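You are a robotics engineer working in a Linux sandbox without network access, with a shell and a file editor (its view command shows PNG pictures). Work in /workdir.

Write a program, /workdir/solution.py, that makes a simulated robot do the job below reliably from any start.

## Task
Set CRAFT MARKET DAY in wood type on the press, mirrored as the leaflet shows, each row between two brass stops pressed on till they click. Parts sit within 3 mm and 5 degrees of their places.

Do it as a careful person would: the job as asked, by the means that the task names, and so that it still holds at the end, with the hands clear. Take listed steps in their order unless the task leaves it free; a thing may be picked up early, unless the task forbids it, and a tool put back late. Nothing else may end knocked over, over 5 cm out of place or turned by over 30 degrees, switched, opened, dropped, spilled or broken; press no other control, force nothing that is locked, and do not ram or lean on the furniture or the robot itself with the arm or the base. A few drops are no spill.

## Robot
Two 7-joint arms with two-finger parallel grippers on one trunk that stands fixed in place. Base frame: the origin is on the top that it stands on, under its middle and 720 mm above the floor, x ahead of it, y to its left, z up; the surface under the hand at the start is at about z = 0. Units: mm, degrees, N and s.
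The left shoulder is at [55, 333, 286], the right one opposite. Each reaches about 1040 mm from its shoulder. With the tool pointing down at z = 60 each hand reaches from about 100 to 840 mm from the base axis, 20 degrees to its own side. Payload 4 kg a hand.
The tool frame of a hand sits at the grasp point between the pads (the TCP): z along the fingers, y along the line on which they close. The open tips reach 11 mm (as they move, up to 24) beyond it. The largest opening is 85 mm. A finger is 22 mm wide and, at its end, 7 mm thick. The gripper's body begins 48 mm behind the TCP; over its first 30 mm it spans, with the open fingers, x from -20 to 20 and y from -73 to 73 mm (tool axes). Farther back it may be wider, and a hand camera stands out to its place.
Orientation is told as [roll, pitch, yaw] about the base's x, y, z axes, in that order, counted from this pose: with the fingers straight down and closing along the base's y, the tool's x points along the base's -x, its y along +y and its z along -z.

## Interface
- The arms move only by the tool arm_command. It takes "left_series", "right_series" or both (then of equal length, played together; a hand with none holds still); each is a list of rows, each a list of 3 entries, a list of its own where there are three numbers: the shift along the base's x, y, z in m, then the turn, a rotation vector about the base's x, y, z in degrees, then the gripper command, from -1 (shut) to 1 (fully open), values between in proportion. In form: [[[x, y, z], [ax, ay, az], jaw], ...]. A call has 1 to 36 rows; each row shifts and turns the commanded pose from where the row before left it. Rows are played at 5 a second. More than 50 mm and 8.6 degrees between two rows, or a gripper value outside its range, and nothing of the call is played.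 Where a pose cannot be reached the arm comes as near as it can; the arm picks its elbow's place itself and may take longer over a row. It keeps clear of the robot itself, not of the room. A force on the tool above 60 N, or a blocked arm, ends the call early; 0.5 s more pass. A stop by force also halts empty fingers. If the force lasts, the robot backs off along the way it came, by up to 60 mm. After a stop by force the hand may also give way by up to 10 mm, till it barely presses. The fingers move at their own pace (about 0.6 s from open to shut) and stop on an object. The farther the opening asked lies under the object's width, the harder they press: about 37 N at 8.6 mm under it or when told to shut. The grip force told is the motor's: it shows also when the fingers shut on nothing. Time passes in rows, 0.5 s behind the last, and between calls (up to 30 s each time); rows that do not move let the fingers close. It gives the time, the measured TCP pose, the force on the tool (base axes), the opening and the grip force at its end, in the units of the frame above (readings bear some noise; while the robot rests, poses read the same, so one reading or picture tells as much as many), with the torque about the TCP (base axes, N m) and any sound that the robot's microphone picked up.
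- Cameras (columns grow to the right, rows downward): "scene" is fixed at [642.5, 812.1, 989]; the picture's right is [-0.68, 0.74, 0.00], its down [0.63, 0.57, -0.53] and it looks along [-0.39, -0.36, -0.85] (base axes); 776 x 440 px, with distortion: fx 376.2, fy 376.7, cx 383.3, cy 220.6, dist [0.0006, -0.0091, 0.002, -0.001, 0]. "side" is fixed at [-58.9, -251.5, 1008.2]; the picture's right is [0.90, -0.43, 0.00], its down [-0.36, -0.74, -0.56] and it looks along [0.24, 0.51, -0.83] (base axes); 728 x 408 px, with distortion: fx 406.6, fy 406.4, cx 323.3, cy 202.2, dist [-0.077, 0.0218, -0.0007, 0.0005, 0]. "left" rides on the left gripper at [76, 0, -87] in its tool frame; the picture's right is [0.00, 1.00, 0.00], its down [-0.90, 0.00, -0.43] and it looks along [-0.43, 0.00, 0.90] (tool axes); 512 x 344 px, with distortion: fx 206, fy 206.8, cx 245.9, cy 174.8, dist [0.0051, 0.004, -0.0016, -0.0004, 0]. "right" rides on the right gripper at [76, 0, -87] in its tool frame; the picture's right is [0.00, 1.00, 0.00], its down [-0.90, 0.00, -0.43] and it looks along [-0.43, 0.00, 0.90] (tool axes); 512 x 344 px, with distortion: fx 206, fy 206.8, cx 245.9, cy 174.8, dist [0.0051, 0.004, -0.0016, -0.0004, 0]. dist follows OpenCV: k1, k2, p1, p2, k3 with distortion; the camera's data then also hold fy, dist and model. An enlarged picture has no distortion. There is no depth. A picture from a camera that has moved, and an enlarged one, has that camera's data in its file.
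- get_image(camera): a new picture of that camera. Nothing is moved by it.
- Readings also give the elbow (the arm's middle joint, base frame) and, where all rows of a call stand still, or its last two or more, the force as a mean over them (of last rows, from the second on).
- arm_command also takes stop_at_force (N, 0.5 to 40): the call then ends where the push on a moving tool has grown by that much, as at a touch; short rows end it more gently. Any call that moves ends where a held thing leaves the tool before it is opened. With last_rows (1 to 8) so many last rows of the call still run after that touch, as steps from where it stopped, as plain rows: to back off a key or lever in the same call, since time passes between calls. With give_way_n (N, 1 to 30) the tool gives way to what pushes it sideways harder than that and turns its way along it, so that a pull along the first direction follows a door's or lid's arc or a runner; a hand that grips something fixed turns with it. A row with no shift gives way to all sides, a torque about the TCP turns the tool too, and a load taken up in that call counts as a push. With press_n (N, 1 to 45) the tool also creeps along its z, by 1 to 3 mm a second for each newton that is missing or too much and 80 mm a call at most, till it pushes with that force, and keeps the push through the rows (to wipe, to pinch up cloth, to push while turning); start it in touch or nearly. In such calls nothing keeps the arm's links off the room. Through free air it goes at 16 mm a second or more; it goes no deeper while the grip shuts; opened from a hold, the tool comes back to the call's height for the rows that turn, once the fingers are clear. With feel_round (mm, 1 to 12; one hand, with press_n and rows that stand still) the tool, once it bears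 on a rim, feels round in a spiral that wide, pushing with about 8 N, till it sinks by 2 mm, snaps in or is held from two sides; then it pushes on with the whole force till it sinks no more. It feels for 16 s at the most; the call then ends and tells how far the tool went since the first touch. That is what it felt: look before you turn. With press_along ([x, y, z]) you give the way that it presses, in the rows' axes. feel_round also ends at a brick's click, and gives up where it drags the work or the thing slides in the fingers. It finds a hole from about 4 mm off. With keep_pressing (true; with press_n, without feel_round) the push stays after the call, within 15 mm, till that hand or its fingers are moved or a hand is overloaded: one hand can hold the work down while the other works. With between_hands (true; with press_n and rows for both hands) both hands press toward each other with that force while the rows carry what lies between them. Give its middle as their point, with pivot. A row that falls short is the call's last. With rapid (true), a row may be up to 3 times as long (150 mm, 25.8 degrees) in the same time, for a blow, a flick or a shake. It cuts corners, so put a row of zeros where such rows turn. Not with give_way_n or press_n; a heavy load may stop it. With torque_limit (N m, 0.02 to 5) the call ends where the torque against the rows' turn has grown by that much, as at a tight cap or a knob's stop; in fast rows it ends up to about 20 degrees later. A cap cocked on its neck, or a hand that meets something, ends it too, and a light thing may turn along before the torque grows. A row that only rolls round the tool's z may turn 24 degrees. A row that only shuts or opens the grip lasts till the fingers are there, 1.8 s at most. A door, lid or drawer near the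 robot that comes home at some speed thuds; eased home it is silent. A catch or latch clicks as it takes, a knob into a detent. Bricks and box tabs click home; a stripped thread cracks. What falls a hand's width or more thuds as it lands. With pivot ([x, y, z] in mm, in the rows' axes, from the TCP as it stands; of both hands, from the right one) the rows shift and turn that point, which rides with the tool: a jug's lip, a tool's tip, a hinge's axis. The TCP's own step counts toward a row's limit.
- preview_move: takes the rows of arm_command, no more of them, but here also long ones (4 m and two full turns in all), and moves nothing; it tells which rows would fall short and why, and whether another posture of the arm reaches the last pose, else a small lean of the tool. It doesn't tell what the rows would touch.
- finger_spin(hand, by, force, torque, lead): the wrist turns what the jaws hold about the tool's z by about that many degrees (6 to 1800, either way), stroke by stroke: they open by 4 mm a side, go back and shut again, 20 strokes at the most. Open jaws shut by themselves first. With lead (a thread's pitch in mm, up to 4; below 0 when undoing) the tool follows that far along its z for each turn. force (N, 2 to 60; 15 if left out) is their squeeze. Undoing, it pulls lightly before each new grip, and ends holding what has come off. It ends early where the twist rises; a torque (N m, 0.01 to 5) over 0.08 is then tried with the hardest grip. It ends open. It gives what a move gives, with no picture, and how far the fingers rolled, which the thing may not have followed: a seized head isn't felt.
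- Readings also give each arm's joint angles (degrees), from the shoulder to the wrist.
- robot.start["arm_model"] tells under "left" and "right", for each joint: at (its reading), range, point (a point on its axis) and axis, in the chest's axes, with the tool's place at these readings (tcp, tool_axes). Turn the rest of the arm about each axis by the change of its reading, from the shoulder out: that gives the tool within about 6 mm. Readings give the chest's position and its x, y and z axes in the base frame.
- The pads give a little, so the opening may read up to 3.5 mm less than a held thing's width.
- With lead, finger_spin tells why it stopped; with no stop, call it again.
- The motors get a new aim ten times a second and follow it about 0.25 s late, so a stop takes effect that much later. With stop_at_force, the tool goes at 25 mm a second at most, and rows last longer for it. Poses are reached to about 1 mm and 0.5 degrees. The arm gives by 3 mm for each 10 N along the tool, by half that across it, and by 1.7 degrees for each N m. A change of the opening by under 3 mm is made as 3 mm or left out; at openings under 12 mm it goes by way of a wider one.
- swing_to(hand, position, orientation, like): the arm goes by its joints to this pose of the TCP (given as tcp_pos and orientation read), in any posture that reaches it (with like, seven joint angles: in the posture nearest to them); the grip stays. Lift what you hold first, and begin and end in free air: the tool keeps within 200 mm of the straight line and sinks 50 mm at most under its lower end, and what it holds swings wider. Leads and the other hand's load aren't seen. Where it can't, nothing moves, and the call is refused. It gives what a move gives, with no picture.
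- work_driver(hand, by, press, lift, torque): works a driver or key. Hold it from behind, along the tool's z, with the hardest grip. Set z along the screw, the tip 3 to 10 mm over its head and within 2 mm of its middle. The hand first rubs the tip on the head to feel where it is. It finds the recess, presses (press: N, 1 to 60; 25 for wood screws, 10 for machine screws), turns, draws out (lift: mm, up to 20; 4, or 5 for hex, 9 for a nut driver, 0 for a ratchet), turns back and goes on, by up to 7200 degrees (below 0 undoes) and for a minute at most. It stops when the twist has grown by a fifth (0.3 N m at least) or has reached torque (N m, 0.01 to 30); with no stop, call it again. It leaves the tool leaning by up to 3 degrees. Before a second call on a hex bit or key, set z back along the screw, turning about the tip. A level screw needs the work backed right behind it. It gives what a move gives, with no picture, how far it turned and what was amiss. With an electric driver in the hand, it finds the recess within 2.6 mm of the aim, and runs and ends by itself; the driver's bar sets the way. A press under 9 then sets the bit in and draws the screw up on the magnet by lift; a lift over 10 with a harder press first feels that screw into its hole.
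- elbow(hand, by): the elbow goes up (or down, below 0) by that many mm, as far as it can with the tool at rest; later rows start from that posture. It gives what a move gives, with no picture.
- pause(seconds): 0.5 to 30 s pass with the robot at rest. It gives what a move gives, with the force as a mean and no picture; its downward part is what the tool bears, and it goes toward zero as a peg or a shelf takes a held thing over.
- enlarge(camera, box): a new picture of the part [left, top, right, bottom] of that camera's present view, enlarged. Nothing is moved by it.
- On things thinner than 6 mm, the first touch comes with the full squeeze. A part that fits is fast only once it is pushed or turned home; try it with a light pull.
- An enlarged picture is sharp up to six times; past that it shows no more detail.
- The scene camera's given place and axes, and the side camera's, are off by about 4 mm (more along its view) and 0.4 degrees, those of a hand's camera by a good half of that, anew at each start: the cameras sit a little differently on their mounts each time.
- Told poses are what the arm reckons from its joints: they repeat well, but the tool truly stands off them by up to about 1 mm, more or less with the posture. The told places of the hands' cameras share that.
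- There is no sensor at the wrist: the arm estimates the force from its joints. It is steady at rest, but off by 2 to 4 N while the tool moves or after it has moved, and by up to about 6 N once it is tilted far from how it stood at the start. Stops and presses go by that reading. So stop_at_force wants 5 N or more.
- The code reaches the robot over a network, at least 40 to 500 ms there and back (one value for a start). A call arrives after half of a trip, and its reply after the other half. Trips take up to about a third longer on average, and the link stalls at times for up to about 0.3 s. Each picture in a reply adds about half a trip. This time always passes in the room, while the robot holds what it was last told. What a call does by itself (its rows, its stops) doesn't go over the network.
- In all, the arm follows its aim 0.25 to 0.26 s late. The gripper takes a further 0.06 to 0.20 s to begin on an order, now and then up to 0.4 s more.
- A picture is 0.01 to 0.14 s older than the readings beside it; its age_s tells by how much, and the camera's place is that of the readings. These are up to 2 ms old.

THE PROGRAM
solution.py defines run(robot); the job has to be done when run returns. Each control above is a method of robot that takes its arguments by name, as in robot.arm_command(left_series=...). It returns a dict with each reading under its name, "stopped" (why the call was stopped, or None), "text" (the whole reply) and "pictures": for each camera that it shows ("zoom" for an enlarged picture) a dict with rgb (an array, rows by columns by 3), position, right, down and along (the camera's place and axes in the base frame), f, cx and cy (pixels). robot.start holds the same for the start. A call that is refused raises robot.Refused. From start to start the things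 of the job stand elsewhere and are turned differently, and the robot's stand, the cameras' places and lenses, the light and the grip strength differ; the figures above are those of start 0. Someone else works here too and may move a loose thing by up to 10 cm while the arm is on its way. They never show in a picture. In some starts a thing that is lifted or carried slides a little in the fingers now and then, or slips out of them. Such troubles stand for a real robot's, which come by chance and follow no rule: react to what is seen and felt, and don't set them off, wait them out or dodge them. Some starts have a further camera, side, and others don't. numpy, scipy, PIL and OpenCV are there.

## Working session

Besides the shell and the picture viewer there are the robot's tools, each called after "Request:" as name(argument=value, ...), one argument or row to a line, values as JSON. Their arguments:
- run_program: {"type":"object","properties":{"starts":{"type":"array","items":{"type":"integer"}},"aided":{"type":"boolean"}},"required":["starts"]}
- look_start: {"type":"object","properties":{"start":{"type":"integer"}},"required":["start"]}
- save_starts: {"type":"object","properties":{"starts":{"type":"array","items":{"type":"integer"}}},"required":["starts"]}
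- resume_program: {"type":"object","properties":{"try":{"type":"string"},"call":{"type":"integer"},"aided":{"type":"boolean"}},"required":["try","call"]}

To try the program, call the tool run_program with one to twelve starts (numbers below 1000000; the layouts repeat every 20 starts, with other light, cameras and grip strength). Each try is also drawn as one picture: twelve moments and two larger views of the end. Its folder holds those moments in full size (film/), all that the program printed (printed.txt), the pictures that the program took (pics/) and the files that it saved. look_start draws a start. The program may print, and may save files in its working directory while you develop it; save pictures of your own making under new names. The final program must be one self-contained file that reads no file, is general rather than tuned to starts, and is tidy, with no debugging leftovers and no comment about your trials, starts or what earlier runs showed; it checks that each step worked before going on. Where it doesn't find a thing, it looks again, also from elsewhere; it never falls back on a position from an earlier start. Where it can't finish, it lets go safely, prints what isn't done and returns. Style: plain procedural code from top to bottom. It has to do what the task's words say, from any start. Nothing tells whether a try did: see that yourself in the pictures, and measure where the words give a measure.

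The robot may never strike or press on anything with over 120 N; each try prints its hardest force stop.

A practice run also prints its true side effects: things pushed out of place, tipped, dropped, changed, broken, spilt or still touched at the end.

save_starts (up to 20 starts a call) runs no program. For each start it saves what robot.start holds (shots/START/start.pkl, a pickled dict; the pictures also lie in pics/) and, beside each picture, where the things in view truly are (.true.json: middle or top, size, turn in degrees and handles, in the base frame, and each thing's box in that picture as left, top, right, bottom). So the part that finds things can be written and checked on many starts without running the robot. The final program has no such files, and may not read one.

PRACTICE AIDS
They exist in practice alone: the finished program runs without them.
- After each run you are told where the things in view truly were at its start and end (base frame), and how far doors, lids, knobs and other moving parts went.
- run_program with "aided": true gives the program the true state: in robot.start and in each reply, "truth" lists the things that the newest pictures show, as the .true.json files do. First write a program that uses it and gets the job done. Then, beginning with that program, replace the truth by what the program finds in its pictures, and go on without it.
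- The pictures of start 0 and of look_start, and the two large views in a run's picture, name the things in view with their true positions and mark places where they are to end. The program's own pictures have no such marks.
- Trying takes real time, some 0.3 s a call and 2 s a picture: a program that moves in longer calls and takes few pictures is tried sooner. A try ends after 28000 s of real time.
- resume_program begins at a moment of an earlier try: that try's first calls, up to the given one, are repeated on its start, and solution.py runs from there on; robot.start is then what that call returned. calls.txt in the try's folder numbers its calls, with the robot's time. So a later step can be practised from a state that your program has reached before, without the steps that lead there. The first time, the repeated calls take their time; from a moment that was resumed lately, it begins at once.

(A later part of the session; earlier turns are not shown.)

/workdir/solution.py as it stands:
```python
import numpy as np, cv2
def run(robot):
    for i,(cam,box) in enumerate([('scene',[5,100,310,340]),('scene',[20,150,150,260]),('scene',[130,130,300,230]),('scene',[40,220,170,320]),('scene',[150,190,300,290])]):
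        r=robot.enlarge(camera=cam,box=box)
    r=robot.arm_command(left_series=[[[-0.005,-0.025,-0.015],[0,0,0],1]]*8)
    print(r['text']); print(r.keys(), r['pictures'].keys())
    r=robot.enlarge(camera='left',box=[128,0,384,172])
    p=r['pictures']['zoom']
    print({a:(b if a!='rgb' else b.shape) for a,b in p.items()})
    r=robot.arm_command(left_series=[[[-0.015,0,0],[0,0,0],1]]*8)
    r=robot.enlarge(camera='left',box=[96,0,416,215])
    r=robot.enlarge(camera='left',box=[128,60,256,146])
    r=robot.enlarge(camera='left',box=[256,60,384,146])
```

View /workdir/dev/a.png

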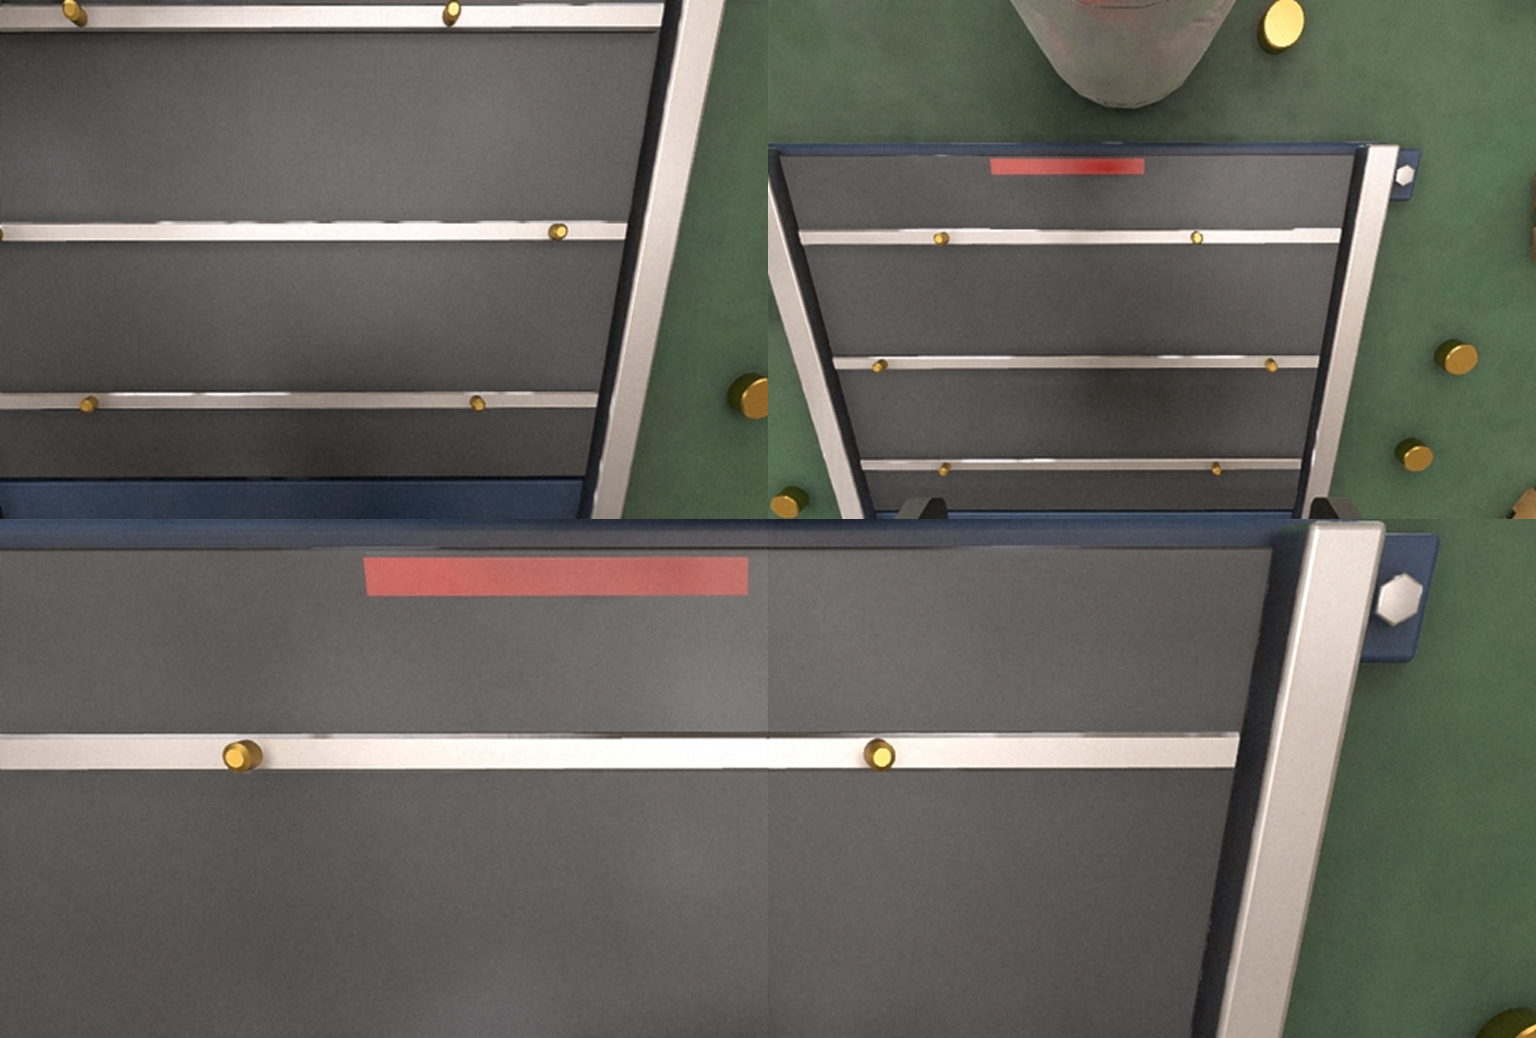

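```bash
cd /workdir; python3 -c "
import cv2,numpy as np,pickle
rows=[]
for s in (16,18,6):
    d=pickle.load(open(f'shots/{s}/start.pkl','rb'))['pictures']
    rows.append(np.hstack([cv2.resize(d[c]['rgb'][:,:,::-1],(776,440)) for c in ('scene','side')]))
cv2.imwrite('dev/a.png',np.vstack(rows))
for s in range(20):
    d=pickle.load(open(f'shots/{s}/start.pkl','rb'))
    print(s,d['left_orientation'],d['right_orientation'],d['left_joint angles'],d['right_joint angles'],d['arm_model']['left']['point'][0],d['arm_model']['right']['point'][0])
"
```

```text
0 [0.0, 0.0, 0.0] [0.1, 0.0, 0.0] [-58.2, 23.7, 21.7, 78.7, -8.7, 79.2, -100.1] [48.3, 23.5, 0.1, 79.7, -0.1, 76.7, 131.9] [60.0, 330.0, -128.3] [60.0, -330.0, -128.3]
1 [0.0, 0.0, 0.0] [0.1, 0.0, -0.2] [-60.4, 24.4, 17.5, 81.6, -7.3, 75.1, -101.7] [52.6, 23.9, 5.3, 70.8, -2.2, 85.3, 132.3] [60.0, 330.0, -128.3] [60.0, -330.0, -128.3]
2 [0.0, 0.0, 0.0] [0.0, 0.0, 0.0] [-70.6, 5.9, 20.5, 98.7, -2.1, 75.7, -88.5] [49.7, 23.1, 1.6, 70.4, -0.6, 86.5, 131.8] [60.0, 330.0, -128.3] [60.0, -330.0, -128.3]
3 [0.0, 0.0, 0.0] [0.0, 0.0, 0.0] [-56.6, 4.9, 17.5, 93.3, -1.5, 82.1, -105.9] [50.8, 25.8, 0.8, 75.6, -0.4, 78.5, 130.0] [60.0, 330.0, -128.3] [60.0, -330.0, -128.3]
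4 [0.0, 0.0, 0.0] [0.1, 0.0, -0.1] [-73.8, 5.0, 17.3, 93.5, -1.5, 81.7, -88.7] [49.6, 24.0, 0.6, 72.7, -0.3, 83.3, 130.9] [60.0, 330.0, -128.3] [60.0, -330.0, -128.3]
5 [0.0, 0.0, -0.1] [0.1, -0.1, -0.1] [-13.1, 6.0, 24.6, 93.0, -2.5, 81.5, -142.1] [52.0, 25.0, 3.4, 74.8, -1.5, 80.2, 131.3] [60.0, 330.0, -128.3] [60.0, -330.0, -128.3]
6 [0.0, 0.0, 0.0] [-0.1, -0.1, -0.1] [42.9, 32.1, 2.3, 52.4, -1.2, 95.5, 138.9] [-80.9, 5.6, 10.0, 99.0, -1.1, 75.4, -89.0] [60.0, 330.0, -128.3] [60.0, -330.0, -128.3]
7 [0.0, -0.1, 0.0] [0.0, 0.0, 0.0] [-85.6, 4.7, 4.7, 93.5, -0.4, 81.8, -89.6] [50.5, 27.2, -0.1, 79.3, 0.1, 73.4, 129.4] [60.0, 330.0, -128.3] [60.0, -330.0, -128.3]
8 [0.0, 0.0, 0.0] [0.1, 0.0, 0.0] [-21.7, 27.1, 24.5, 76.9, -11.1, 78.4, -133.9] [48.8, 22.6, 0.7, 71.0, -0.3, 86.4, 131.8] [60.0, 330.0, -128.3] [60.0, -330.0, -128.3]
9 [0.0, 0.0, 0.0] [0.0, 0.0, -0.1] [-88.3, 5.2, 1.8, 96.5, -0.2, 78.3, -89.9] [50.5, 24.1, 1.8, 71.7, -0.7, 84.3, 131.1] [60.0, 330.0, -128.3] [60.0, -330.0, -128.3]
10 [0.0, 0.0, 0.0] [0.1, -0.1, -0.1] [-59.7, 25.0, 18.3, 83.5, -8.0, 72.8, -101.3] [50.5, 29.0, -1.1, 81.6, 0.6, 69.2, 128.3] [60.0, 330.0, -128.3] [60.0, -330.0, -128.3]
11 [0.1, 0.0, -0.1] [0.0, 0.0, -0.1] [-48.1, 6.2, 26.6, 99.6, -2.9, 74.8, -104.7] [49.7, 24.4, 0.7, 75.8, -0.3, 79.8, 130.9] [60.0, 330.0, -128.3] [60.0, -330.0, -128.3]
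12 [0.0, 0.0, 0.0] [0.0, 0.0, 0.0] [-44.0, 27.1, 44.5, 79.6, -18.8, 80.8, -91.7] [49.6, 38.5, 5.7, 60.0, -3.6, 81.6, 135.3] [60.0, 330.0, -128.3] [60.0, -330.0, -128.3]
13 [0.0, 0.0, 0.0] [0.0, -0.1, 0.0] [-49.0, 5.7, 26.0, 97.4, -2.5, 77.5, -104.6] [49.4, 25.9, -0.1, 81.1, 0.1, 72.9, 130.5] [60.0, 330.0, -128.3] [60.0, -330.0, -128.3]
14 [-0.1, 0.0, 0.0] [0.0, 0.0, 0.0] [-56.2, 5.0, 17.7, 93.9, -1.6, 81.4, -106.0] [53.0, 26.9, 2.6, 72.8, -1.2, 80.3, 129.5] [60.0, 330.0, -128.3] [60.0, -330.0, -128.3]
15 [0.0, 0.0, 0.0] [0.0, 0.0, 0.0] [1.1, 20.1, 35.8, 94.4, -12.4, 69.5, -142.6] [47.7, 23.4, 0.1, 82.3, 0.0, 74.2, 132.5] [60.0, 330.0, -128.3] [60.0, -330.0, -128.3]
16 [0.0, 0.0, -0.1] [0.0, -0.1, 0.1] [-13.8, 32.3, -51.5, 82.5, 25.4, 77.2, 141.2] [-4.8, 18.8, -42.5, 83.0, 12.8, 83.0, 142.3] [60.0, 330.0, -128.3] [60.0, -330.0, -128.3]
17 [0.0, 0.0, 0.0] [0.0, 0.0, -0.1] [-21.3, 3.7, 15.3, 92.5, -1.0, 84.0, -143.3] [48.1, 22.7, 0.3, 76.7, -0.1, 80.6, 132.1] [60.0, 330.0, -128.3] [60.0, -330.0, -128.3]
18 [-0.1, -0.1, 0.0] [0.0, 0.0, 0.0] [-46.2, 36.7, -83.4, 95.6, 36.9, 81.5, 138.2] [12.8, 25.3, -28.7, 84.3, 12.3, 73.5, 137.3] [60.0, 330.0, -128.3] [60.0, -330.0, -128.3]
19 [0.0, 0.0, -0.1] [0.2, -0.1, 0.0] [-39.7, 22.1, 1.1, 82.8, -0.4, 75.1, -139.1] [51.0, 23.8, 2.4, 69.4, -1.0, 86.6, 131.4] [60.0, 330.0, -128.3] [60.0, -330.0, -128.3]
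```

View /workdir/dev/a.png

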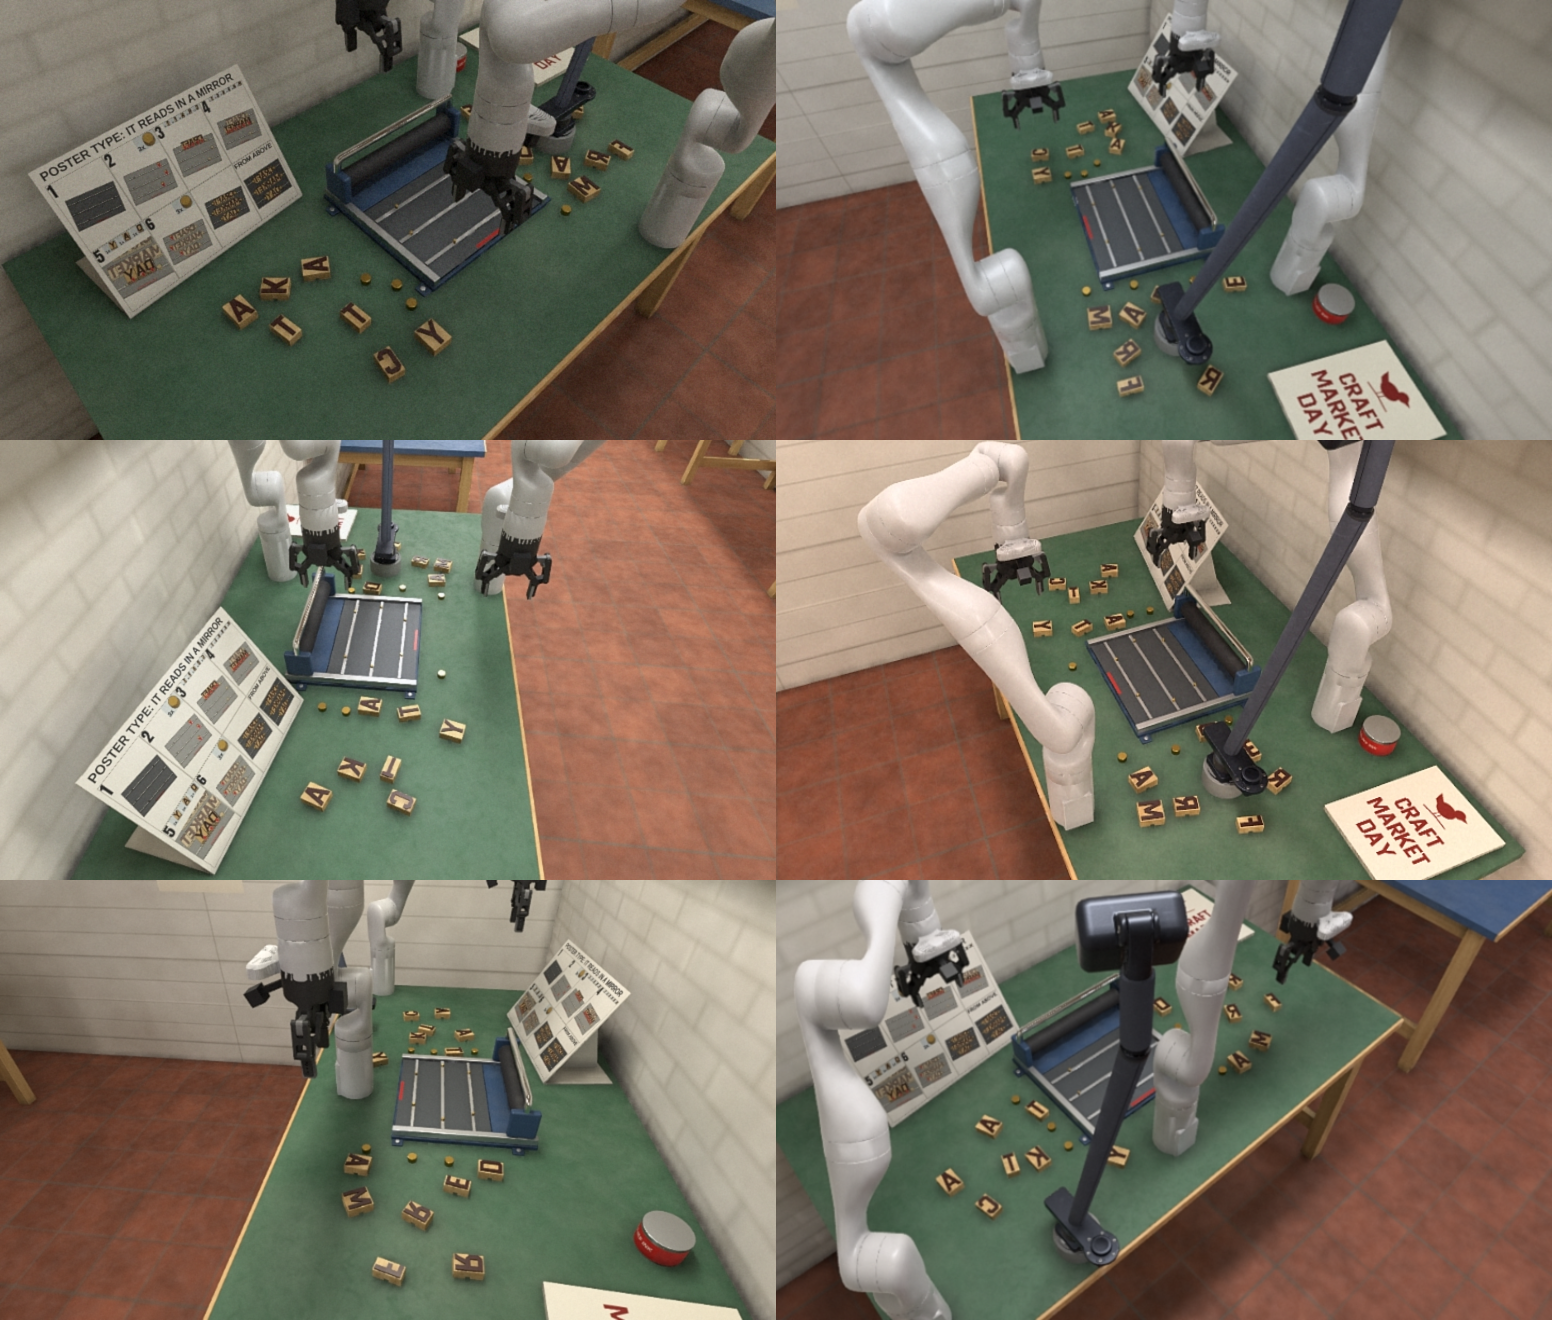

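```bash
cd /workdir; cat > dev/kin.py <<'E'
import numpy as np, cv2, math, pickle
from scipy.spatial.transform import Rotation as Rot
DOWN=np.diag([-1.,1.,-1.])
def rot(v):
    return cv2.Rodrigues(np.radians(np.asarray(v,float)))[0]
def rotvec(R):
    return np.degrees(Rot.from_matrix(R).as_rotvec())
def from_rpy(o):
    return Rot.from_euler('xyz',o,degrees=True).as_matrix()@DOWN
def to_rpy(R):
    return Rot.from_matrix(R@DOWN).as_euler('xyz',degrees=True)
def arm_model(start,hand):
    m=start['arm_model'][hand]; c=np.array(start['chest position'],float); A=np.array(start['chest axes'],float).T
    ax=np.array(m['axis'])@A.T; ax/=np.linalg.norm(ax,axis=1)[:,None]
    return dict(at=np.array(m['at']),range=np.array(m['range']),point=np.array(m['point'])@A.T+c,axis=ax,tcp=A@np.array(m['tcp'])+c,R=A@np.array(m['tool_axes']).T)
def fk(m,q):
    R=np.eye(3);t=np.zeros(3);P=np.zeros((7,3));A=np.zeros((7,3))
    for i in range(7):
        P[i]=R@m['point'][i]+t;A[i]=R@m['axis'][i]
        R=R@rot(m['axis'][i]*(q[i]-m['at'][i]));t=P[i]-R@m['point'][i]
    return R@m['tcp']+t,R@m['R'],P,A
def ik(m,p,R,q0,n=60):
    q=np.array(q0,float)
    for it in range(n):
        tp,tR,P,A=fk(m,q)
        e=np.r_[p-tp,300*np.radians(rotvec(R@tR.T))]
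        J=np.vstack([np.cross(A,tp-P).T,300*A.T])
        Ji=J.T@np.linalg.inv(J@J.T+100*np.eye(6))
        z=np.zeros(7);z[2]=-0.5*np.radians(q[2])
        dq=Ji@e+(np.eye(7)-Ji@J)@z
        dq=np.degrees(dq);dq*=min(1,25/(abs(dq).max()+1e-9))
        q=np.clip(q+dq,m['range'][:,0],m['range'][:,1])
        if abs(dq).max()<0.02:break
    return q,np.linalg.norm(e)
E
cat > dev/t1.py <<'E'
exec(open('dev/kin.py').read())
np.set_printoptions(precision=1,suppress=True,linewidth=160)
d=pickle.load(open('shots/5/start.pkl','rb'))
for h in ('left','right'):
    m=arm_model(d,h)
    p,R,P,A=fk(m,np.zeros(7));print(h,p,'\n',R,'\n',P,'\n',np.round(A,3))
m=arm_model(d,'left')
p,R,P,A=fk(m,[81.6, 28.9, 113.4, 125.7, -28.1, 69.1, -134.5]);print(p,to_rpy(R),P[3])
for s in (0,16):
    m=arm_model(pickle.load(open(f'shots/{s}/start.pkl','rb')),'left')
    p,R,P,A=fk(m,[81.6, 28.9, 113.4, 125.7, -28.1, 69.1, -134.5]);print(p,to_rpy(R),P[3])
E
python3 dev/t1.py
```

```text
left [  60.   328.7 1330.5] 
 [[-1. -0. -0.]
 [ 0. -1. -0.]
 [-0. -0.  1.]] 
 [[  60.   330.1  157.5]
 [  60.   335.4  285.8]
 [  60.   341.8  496.3]
 [  60.1  335.5  706.6]
 [  60.1  329.   915. ]
 [  60.1  328.8 1021. ]
 [  60.   328.7 1188.5]] 
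 [[ 0.  0. -1.]
 [ 0.  1.  0.]
 [ 0. -0.  1.]
 [ 0.  1. -0.]
 [-0.  0.  1.]
 [ 0.  1. -0.]
 [-0. -0.  1.]]
right [  59.6 -328.6 1330.4] 
 [[-1. -0. -0.]
 [ 0. -1. -0.]
 [-0. -0.  1.]] 
 [[  59.8 -329.9  157.5]
 [  59.8 -335.3  285.8]
 [  59.7 -341.7  496.2]
 [  59.7 -335.3  706.6]
 [  59.7 -328.9  915.1]
 [  59.7 -328.8 1020.9]
 [  59.6 -328.6 1188.4]] 
 [[ 0.  0.  1.]
 [ 0.  1.  0.]
 [ 0. -0. -1.]
 [ 0.  1.  0.]
 [ 0. -0. -1.]
 [ 0.  1.  0.]
 [ 0.  0. -1.]]
[313.6 331.9 227.5] [ 0.2  0.1 -0.1] [104.5 126.  651.4]
[313.8 331.6 227.4] [ 0.2  0.1 -0.1] [104.7 125.8 651.3]
[313.8 331.7 227.5] [ 0.2  0.1 -0. ] [104.9 125.8 651.4]
```

```bash
cd /workdir; cat > dev/mot.py <<'E'
ST={}
def init(robot):
    ST['robot']=robot;ST['r']=robot.start;ST['jaw']={'left':1.,'right':1.};ST['pics']=[]
    ST['m']={h:arm_model(robot.start,h) for h in ('left','right')} if 'arm_model' in robot.start else None
def pose(h):
    return np.array(ST['r'][h+'_tcp_pos'],float),from_rpy(ST['r'][h+'_orientation'])
def rows_to(p0,R0,p,R,jaw,step=40,turn=8):
    d=np.asarray(p,float)-p0;v=rotvec(R@R0.T)
    n=max(1,math.ceil(np.linalg.norm(d)/step),math.ceil(np.linalg.norm(v)/turn))
    return [[list(d/n/1000),list(v/n),jaw]]*n
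def move(h,p,R,jaw=None,step=40,**kw):
    if jaw is not None: ST['jaw'][h]=jaw
    rows=rows_to(*pose(h),p,R,ST['jaw'][h],step)
    for i in range(0,len(rows),36):
        ST['r']=ST['robot'].arm_command(**{h+'_series':rows[i:i+36]},**kw)
    r=ST['r'];pp,RR=pose(h)
    print('move',h,np.round(p,1),'err',np.round(pp-p,1),np.round(rotvec(RR@R.T),1),r['stopped'],'q',r[h+'_joint angles'],'F',r[h+'_ft_force'],'w',r[h+'_gripper_width'],'t',r['clock'])
    return r
def q_guess(h,p):
    b=ST['m'][h]['point'][0];a=np.degrees(np.arctan2(p[1]-b[1],p[0]-b[0]))
    return [a*ST['m'][h]['axis'][0][2],30,0,90,0,60,0]
def solve(h,p,R):
    best=None
    for q7 in (-120,0,120):
        q0=q_guess(h,p);q0[6]=q7
        q,e=ik(ST['m'][h],np.array(p,float),R,q0)
        if best is None or e<best[1]-0.1:best=(q,e)
    return best
def swing(h,p,R):
    q,e=solve(h,p,R)
    try:
        ST['r']=r=ST['robot'].swing_to(hand=h,position=list(map(float,p)),orientation=list(to_rpy(R)),like=list(q))
    except ST['robot'].Refused as ex:
        print('swing refused',h,p,np.round(q),e,ex);return False
    pp,RR=pose(h)
    print('swing',h,np.round(p,1),'err',np.round(pp-p,1),np.round(rotvec(RR@R.T),1),r['stopped'],'q',r[h+'_joint angles'],np.round(q),round(e,1),'t',r['clock'])
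    return True
def snap(cam,box=None,tag=''):
    r=ST['robot'].get_image(camera=cam) if box is None else ST['robot'].enlarge(camera=cam,box=[int(b) for b in box])
    p=r['pictures'][cam if box is None else 'zoom'];p['tag']=tag;p['cam']=cam
    if cam in ('left','right'):p['pose']=pose(cam)
    ST['pics'].append(p);return p
def save(name='pics.pkl'):
    pickle.dump(ST['pics'],open(name,'wb'))
def tool(yaw,tilt=0):
    return rot([0,0,yaw])@DOWN@rot([0,tilt,0])
CAM=np.array([76,0,-87.])
def view(h,c,yaw,tilt=25.4):
    R=tool(yaw,tilt);return np.array(c,float)-R@CAM,R
def proj(p,X):
    d=np.asarray(X,float)-p['position'];z=d@p['along']
    return np.stack([p['cx']+p['f']*(d@p['right'])/z,p['cy']+p.get('fy',p['f'])*(d@p['down'])/z],-1)
def zoom_at(h,X,k,tag=''):
    p,R=pose(h);c=dict(position=p+R@CAM,right=R@[0,1,0],down=R@[-0.9033,0,-0.429],along=R@[-0.429,0,0.9033],f=206,cx=245.9,cy=174.8)
    u,v=proj(c,X);w,hh=256/k,172/k
    u=np.clip(u,w,512-w);v=np.clip(v,hh,344-hh)
    return snap(h,[round(u-w),round(v-hh),round(u+w),round(v+hh)],tag)
E
cat > dev/e1.py <<'E'
def run(robot):
    import time
    init(robot)
    print(robot.preview_move(left_series=[[[-0.15,-0.2,-0.3],[0,0,0],1]]))
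    print(robot.preview_move(right_series=[[[-0.1,0.4,-0.25],[0,0,0],1],[[0,0,0],[0,0,170],1]]))
    print(tool(0,25.4)@[-0.429,0,0.9033])
    L={'c':(174,763),'a':(377,640),'t':(156,582),'k':(274,697),'y':(17,531)}
    for n,(x,y) in L.items():
        swing('left',*view('left',[x,y,250],90))
        zoom_at('left',[x,y,23],5.9,n)
    swing('left',[250,650,300],tool(90))
    Rr={'r':(306,-113),'f':(223,-198),'m':(134,-60),'e':(413,-5),'d':(247,31),'s':(211,92)}
    for n,(x,y) in Rr.items():
        swing('right',*view('right',[x,y,250],0 if x>200 else 180))
        zoom_at('right',[x,y,23],5.9,n)
    save()
    for c,yaw,tilt in (([280,150,260],90,10),([280,250,300],90,25),([280,230,200],90,0),([400,200,300],150,10),([230,170,200],40,-10)):
        swing('right',*view('right',c,yaw,tilt))
        snap('right',tag='press')
        zoom_at('right',[280,330,23],1.7,'press')
    snap('scene');snap('side')
    save()
E
cat dev/kin.py dev/mot.py dev/e1.py > solution.py
```

```text
(no output)
```

Request:
run_program(
  starts=[5],
)

```text
start 5: the program ran to its end; ended at 133 s after 42 calls; force stops 0; side effects: none; picture: runs/005_start5/film.png
truly, at the start (base frame, mm): wooden letter c middle [174.0, 763.0, 12.0], turned -53.0 degrees; wooden letter r middle [306.0, -113.0, 12.0], turned -40.0 degrees; wooden letter a middle [377.0, 640.0, 12.0], turned -110.0 degrees; wooden letter f middle [223.0, -198.0, 12.0], turned -73.0 degrees; wooden letter t middle [54.0, 654.0, 12.0], turned -95.0 degrees; wooden letter m middle [134.0, -60.0, 12.0], turned -101.0 degrees; wooden letter a middle [266.0, 772.0, 12.0], turned -54.0 degrees; wooden letter r middle [224.0, -109.0, 12.0], turned -111.0 degrees; wooden letter k middle [274.0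, 697.0, 12.0], turned -66.0 degrees; wooden letter e middle [413.0, -5.0, 12.0], turned -80.0 degrees; wooden letter t middle [156.0, 582.0, 12.0], turned -72.0 degrees; wooden letter d middle [247.0, 31.0, 12.0], turned -109.0 degrees; wooden letter a middle [126.0, 4.0, 12.0], turned -85.0 degrees; wooden letter y middle [17.0, 531.0, 12.0], turned -86.0 degrees; brass stop middle [144.0, 68.0, 7.0], turned -156.0 degrees; brass stop middle [211.0, 92.0, 7.0], turned -80.0 degrees
truly, at the end (base frame, mm): wooden letter c middle [174.0, 763.0, 12.0], turned -53.0 degrees; wooden letter a middle [377.0, 640.0, 12.0], turned -110.0 degrees; wooden letter f middle [223.0, -198.0, 12.0], turned -73.0 degrees; wooden letter t middle [54.0, 654.0, 12.0], turned -95.0 degrees; wooden letter m middle [134.0, -60.0, 12.0], turned -101.0 degrees; wooden letter a middle [266.0, 772.0, 12.0], turned -54.0 degrees; wooden letter r middle [224.0, -109.0, 12.0], turned -111.0 degrees; wooden letter k middle [274.0, 697.0, 12.0], turned -66.0 degrees; wooden letter e middle [413.0, -5.0, 12.0], turned -80.0 degrees; wooden letter t middle [156.0, 582.0, 12.0], turned -72.0 degrees; wooden letter d middle [247.0, 31.0, 12.0], turned -109.0 degrees; wooden letter a middle [126.0, 4.0, 12.0], turned -85.0 degrees; wooden letter y middle [17.0, 531.0, 12.0], turned -86.0 degrees; brass stop middle [144.0, 68.0, 7.0], turned -156.0 degrees; brass stop middle [211.0, 92.0, 7.0], turned -80.0 degrees; brass stop middle [354.0, 82.0, 7.0], turned 125.0 degrees
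0.2 -0.  -0.2] None q [-78.0, 30.3, -1.3, 106.8, -5.3, 67.6, 170.0] [-77.  30.  -0. 107.  -6.  68. 171.] 0.0 t 22.1
swing left [274.  728.3 138.8] err [ 0.6  0.3 -0.4] [0.1 0.1 0.3] None q [-69.7, 46.0, -3.0, 74.7, -7.5, 82.8, 159.4] [-68.  46.  -0.  75.  -9.  83. 161.] 0.0 t 24.5
swing left [ 17.  562.3 138.8] err [ 0.6  0.1 -0.1] [-0.  -0.4 -0.1] None q [-93.3, 24.7, 4.9, 117.9, 1.4, 62.7, -172.5] [ -97.   25.    0.  118.    3.   63. -175.] 0.9 t 42.0
swing left [250 650 300] err [ 0.2  0.  -0.5] [-0.1  0.1  0.2] None q [-60.5, 9.9, -1.2, 97.0, 0.3, 73.2, 148.9] [-60.  10.  -0.  97.   0.  73. 150.] 0.0 t 59.0
swing right [ 337.3 -113.   138.8] err [-0.2 -0.6 -0.3] [ 0.1 -0.  -0.1] None q [26.6, 34.1, -1.5, 99.4, -11.6, 69.6, 158.2] [ 28.  34.  -0.  99. -12.  70. 159.] 0.0 t 61.2
swing right [ 254.3 -198.   138.8] err [ 0.2  0.2 -0.1] [-0.  -0.1 -0.1] None q [20.1, 23.4, -2.1, 120.4, -9.9, 60.2, 164.4] [ 22.  23.  -0. 120. -11.  60. 165.] 0.0 t 63.0
swing right [102.7 -60.  138.8] err [ 0.2 -0.1  0.6] [-0.2  0.3  0.1] None q [108.8, 16.8, 1.2, 132.0, 34.5, 44.8, -135.1] [ 108.   17.    0.  132.   35.   45. -136.] 0.0 t 78.9
swing right [444.3  -5.  138.8] err [ 0.7 -0.2 -0.2] [ 0.1 -0.1 -0.2] None q [30.4, 50.9, -3.3, 64.4, -11.1, 86.3, 149.7] [ 32.  51.  -0.  64. -13.  87. 151.] 0.0 t 94.2
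swing right [278.3  31.  138.8] err [-0.4 -0.2  0.3] [ 0.1 -0.2  0.3] None q [43.6, 38.1, -3.4, 91.2, -17.0, 69.5, 142.3] [ 46.  38.  -0.  91. -19.  70. 144.] 0.0 t 96.2
swing right [242.3  92.  138.8] err [ 0.2  0.3 -0.4] [-0.1  0.  -0.2] None q [51.5, 40.8, -2.9, 85.7, -19.5, 70.2, 135.4] [ 53.  41.  -0.  86. -21.  71. 137.] 0.0 t 97.6
swing right [280.  209.7 161.1] err [-0.1 -0.2  0.7] [ 0.  -0.   0.1] None q [70.8, 51.4, 3.1, 53.7, 1.2, 84.3, -158.8] [  70.   52.    0.   54.    3.   84. -160.] 0.0 t 113.2
swing refused right [280.         282.11160304 189.03223464] [  73.   91.    3.    2.    7.  117. -156.] 208.6764021581083 it found no way there; nothing moved
swing right [280. 306. 113.] err [-0.3  0.1  0. ] [-0.2 -0.2  0.1] None q [71.7, 60.6, 2.4, 42.1, -1.9, 77.4, -160.0] [  71.   61.    0.   42.   -0.   77. -161.] 0.0 t 115.1
swing right [348.3 229.9 201.1] err [ 0.4  0.  -0.8] [-0.1  0.  -0. ] None q [67.6, 50.5, 0.5, 48.4, 9.6, 82.6, -98.7] [ 67.  50.  -0.  49.  10.  83. -99.] 0.0 t 119.1
swing right [298.9 227.8 127.5] err [ 0.3 -0.1  0.1] [ 0.1  0.2 -0.3] None q [68.8, 43.3, -0.4, 77.2, 6.4, 50.9, 146.9] [ 69.  43.  -0.  77.   6.  51. 147.] 0.0 t 132.3
```

```bash
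cd /workdir; head -c 2500 runs/005_start5/printed.txt; ls runs/005_start5; python3 -c "
import pickle,cv2,numpy as np
P=pickle.load(open('runs/005_start5/pics.pkl','rb'))
a=[p['rgb'][:344,:512,::-1] for p in P[:11]];a.append(a[0]*0)
print([(p['tag'],p['rgb'].shape,p['f']) for p in P])
cv2.imwrite('dev/a.png',np.vstack([np.hstack(a[i:i+3]) for i in (0,3,6,9)]))
"
```

```text
{'stopped': None, 'text': 'left hand would fall short: row 1 (row 1: joint 4 at its end (1 is at the shoulder); short by 104.0 mm and 0.0 degrees; no clear posture reaches the last pose from here; it does with the tool turned by [-21.0, 21.0, 0.0] degrees about the base axes)', 'left hand would fall short': 'row 1 (row 1: joint 4 at its end (1 is at the shoulder); short by 104.0 mm and 0.0 degrees; no clear posture reaches the last pose from here; it does with the tool turned by [-21.0, 21.0, 0.0] degrees about the base axes)', 'pictures': {}}
{'stopped': None, 'text': 'right hand would fall short: row 1, 2 (row 1: joint 4 at its end (1 is at the shoulder); short by 106.0 mm and 0.0 degrees; no clear posture reaches the last pose from here; it does with the tool turned by [30.0, -5.0, 0.0] degrees about the base axes)', 'right hand would fall short': 'row 1, 2 (row 1: joint 4 at its end (1 is at the shoulder); short by 106.0 mm and 0.0 degrees; no clear posture reaches the last pose from here; it does with the tool turned by [30.0, -5.0, 0.0] degrees about the base axes)', 'pictures': {}}
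[ 7.37346353e-05  0.00000000e+00 -9.99995942e-01]
swing left [174.  794.3 138.8] err [ 0.  -0.2 -0.1] [-0.2  0.2  0.3] None q [-80.1, 50.6, -1.7, 64.8, -3.4, 89.7, 169.2] [-79.  50.  -0.  65.  -5.  89. 170.] 0.0 t 16.5
swing left [377.  671.3 138.8] err [0.  0.4 0.2] [ 0.1 -0.2 -0.2] None q [-58.0, 45.7, -3.1, 75.3, -12.0, 80.5, 150.0] [-56.  46.  -0.  75. -14.  81. 151.] 0.0 t 19.1
swing left [156.  613.3 138.8] err [ 0.2 -0.4 -0. ] [ 0.2 -0.  -0.2] None q [-78.0, 30.3, -1.3, 106.8, -5.3, 67.6, 170.0] [-77.  30.  -0. 107.  -6.  68. 171.] 0.0 t 22.1
swing left [274.  728.3 138.8] err [ 0.6  0.3 -0.4] [0.1 0.1 0.3] None q [-69.7, 46.0, -3.0, 74.7, -7.5, 82.8, 159.4] [-68.  46.  -0.  75.  -9.  83. 161.] 0.0 t 24.5
swing left [ 17.  562.3 138.8] err [ 0.6  0.1 -0.1] [-0.  -0.4 -0.1] None q [-93.3, 24.7, 4.9, 117.9, 1.4, 62.7, -172.5] [ -97.   25.    0.  118.    3.   63. -175.] 0.9 t 42.0
swing left [250 650 300] err [ 0.2  0.  -0.5] [-0.1  0.1  0.2] None q [-60.5, 9.9, -1.2, 97.0, 0.3, 73.2, 148.9] [-60.  10.  -0.  97.   0.  73. 150.] 0.0 t 59.0
swing right [ 337.3 -113.   138.8] err [-0.2 -0.6 -0.3] [ 0.1 -0.  -0.1] None q [26.6, 34.1, -1.5, 99.4, -11.6, 69.6, 158.2] [ 28.  34.  -0.  99. -12.  70. 159.] 0.0 t 61.2
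swing right [ 254.3 -198.   138.8] err [ 0.2  0.2 -0.1] [-0.  -0.1 -0.1] None q [20.1, 23.4, -2.1, 120.4, -9.9, 60.2, 164.4] [ 22.  23.  -0. 120. -11.  60. 165.] calls.txt
film
film.png
pics
pics.pkl
printed.txt
solution.py
[('c', (346, 512, 3), 1211.3), ('a', (346, 512, 3), 1213.4), ('t', (346, 512, 3), 1227.4), ('k', (346, 512, 3), 1211.3), ('y', (346, 512, 3), 1227.4), ('r', (346, 512, 3), 1213.4), ('f', (346, 512, 3), 1211.3), ('m', (346, 512, 3), 1211.3), ('e', (346, 512, 3), 1212.2), ('d', (346, 512, 3), 1227.4), ('s', (346, 512, 3), 1211.3), ('press', (344, 512, 3), 206.0), ('press', (346, 512, 3), 351.8), ('press', (344, 512, 3), 206.0), ('press', (346, 512, 3), 351.8), ('press', (344, 512, 3), 206.0), ('press', (346, 512, 3), 351.8), ('press', (344, 512, 3), 206.0), ('press', (346, 512, 3), 351.1), ('press', (344, 512, 3), 206.0), ('press', (346, 512, 3), 353.5), ('', (440, 776, 3), 595.7), ('', (408, 728, 3), 394.0)]
```

View /workdir/dev/a.png

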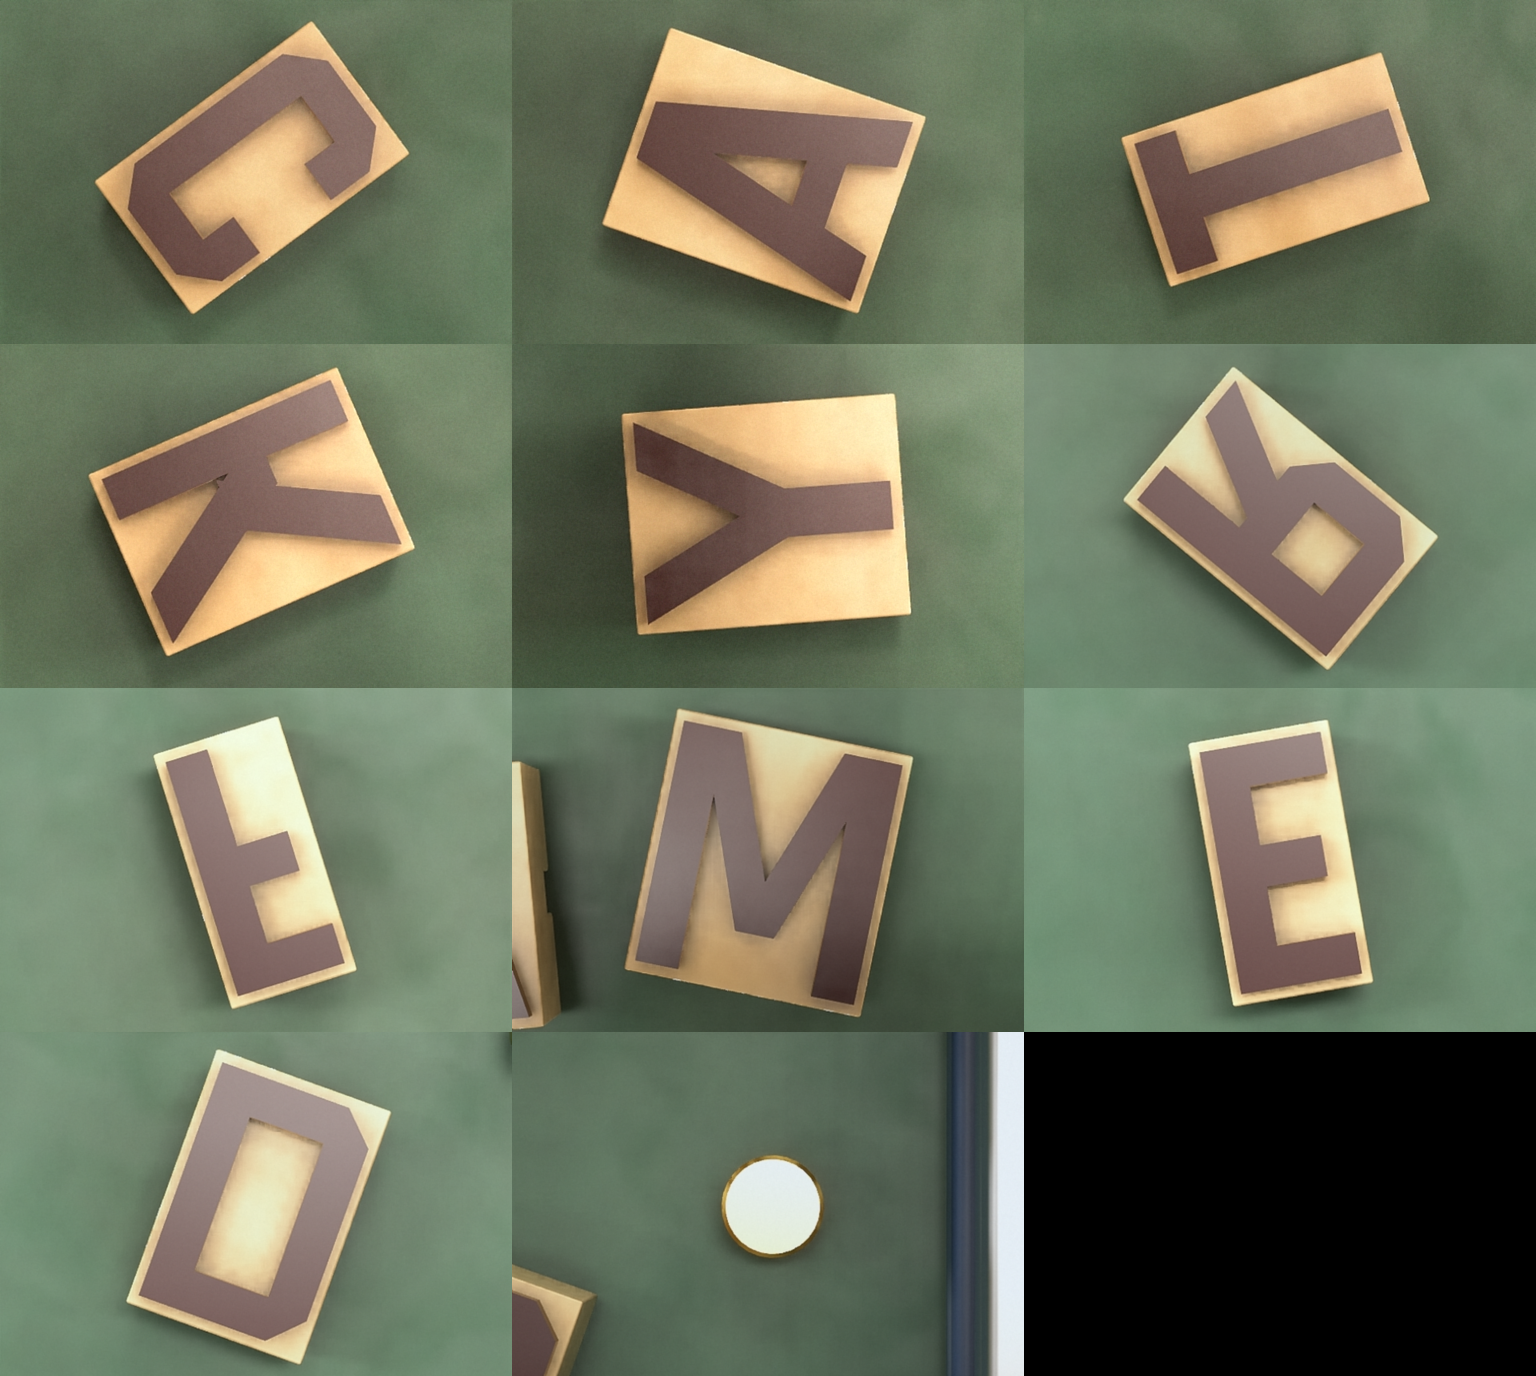

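```bash
cd /workdir; python3 -c "
import pickle,cv2,numpy as np
P=pickle.load(open('runs/005_start5/pics.pkl','rb'))
a=[cv2.resize(P[i]['rgb'][:344,:512,::-1],None,fx=1.5,fy=1.5,interpolation=cv2.INTER_CUBIC) for i in (12,16,18,20)]
cv2.imwrite('dev/a.png',np.vstack([np.hstack(a[i:i+2]) for i in (0,2)]))
"
```

```text
(no output)
```

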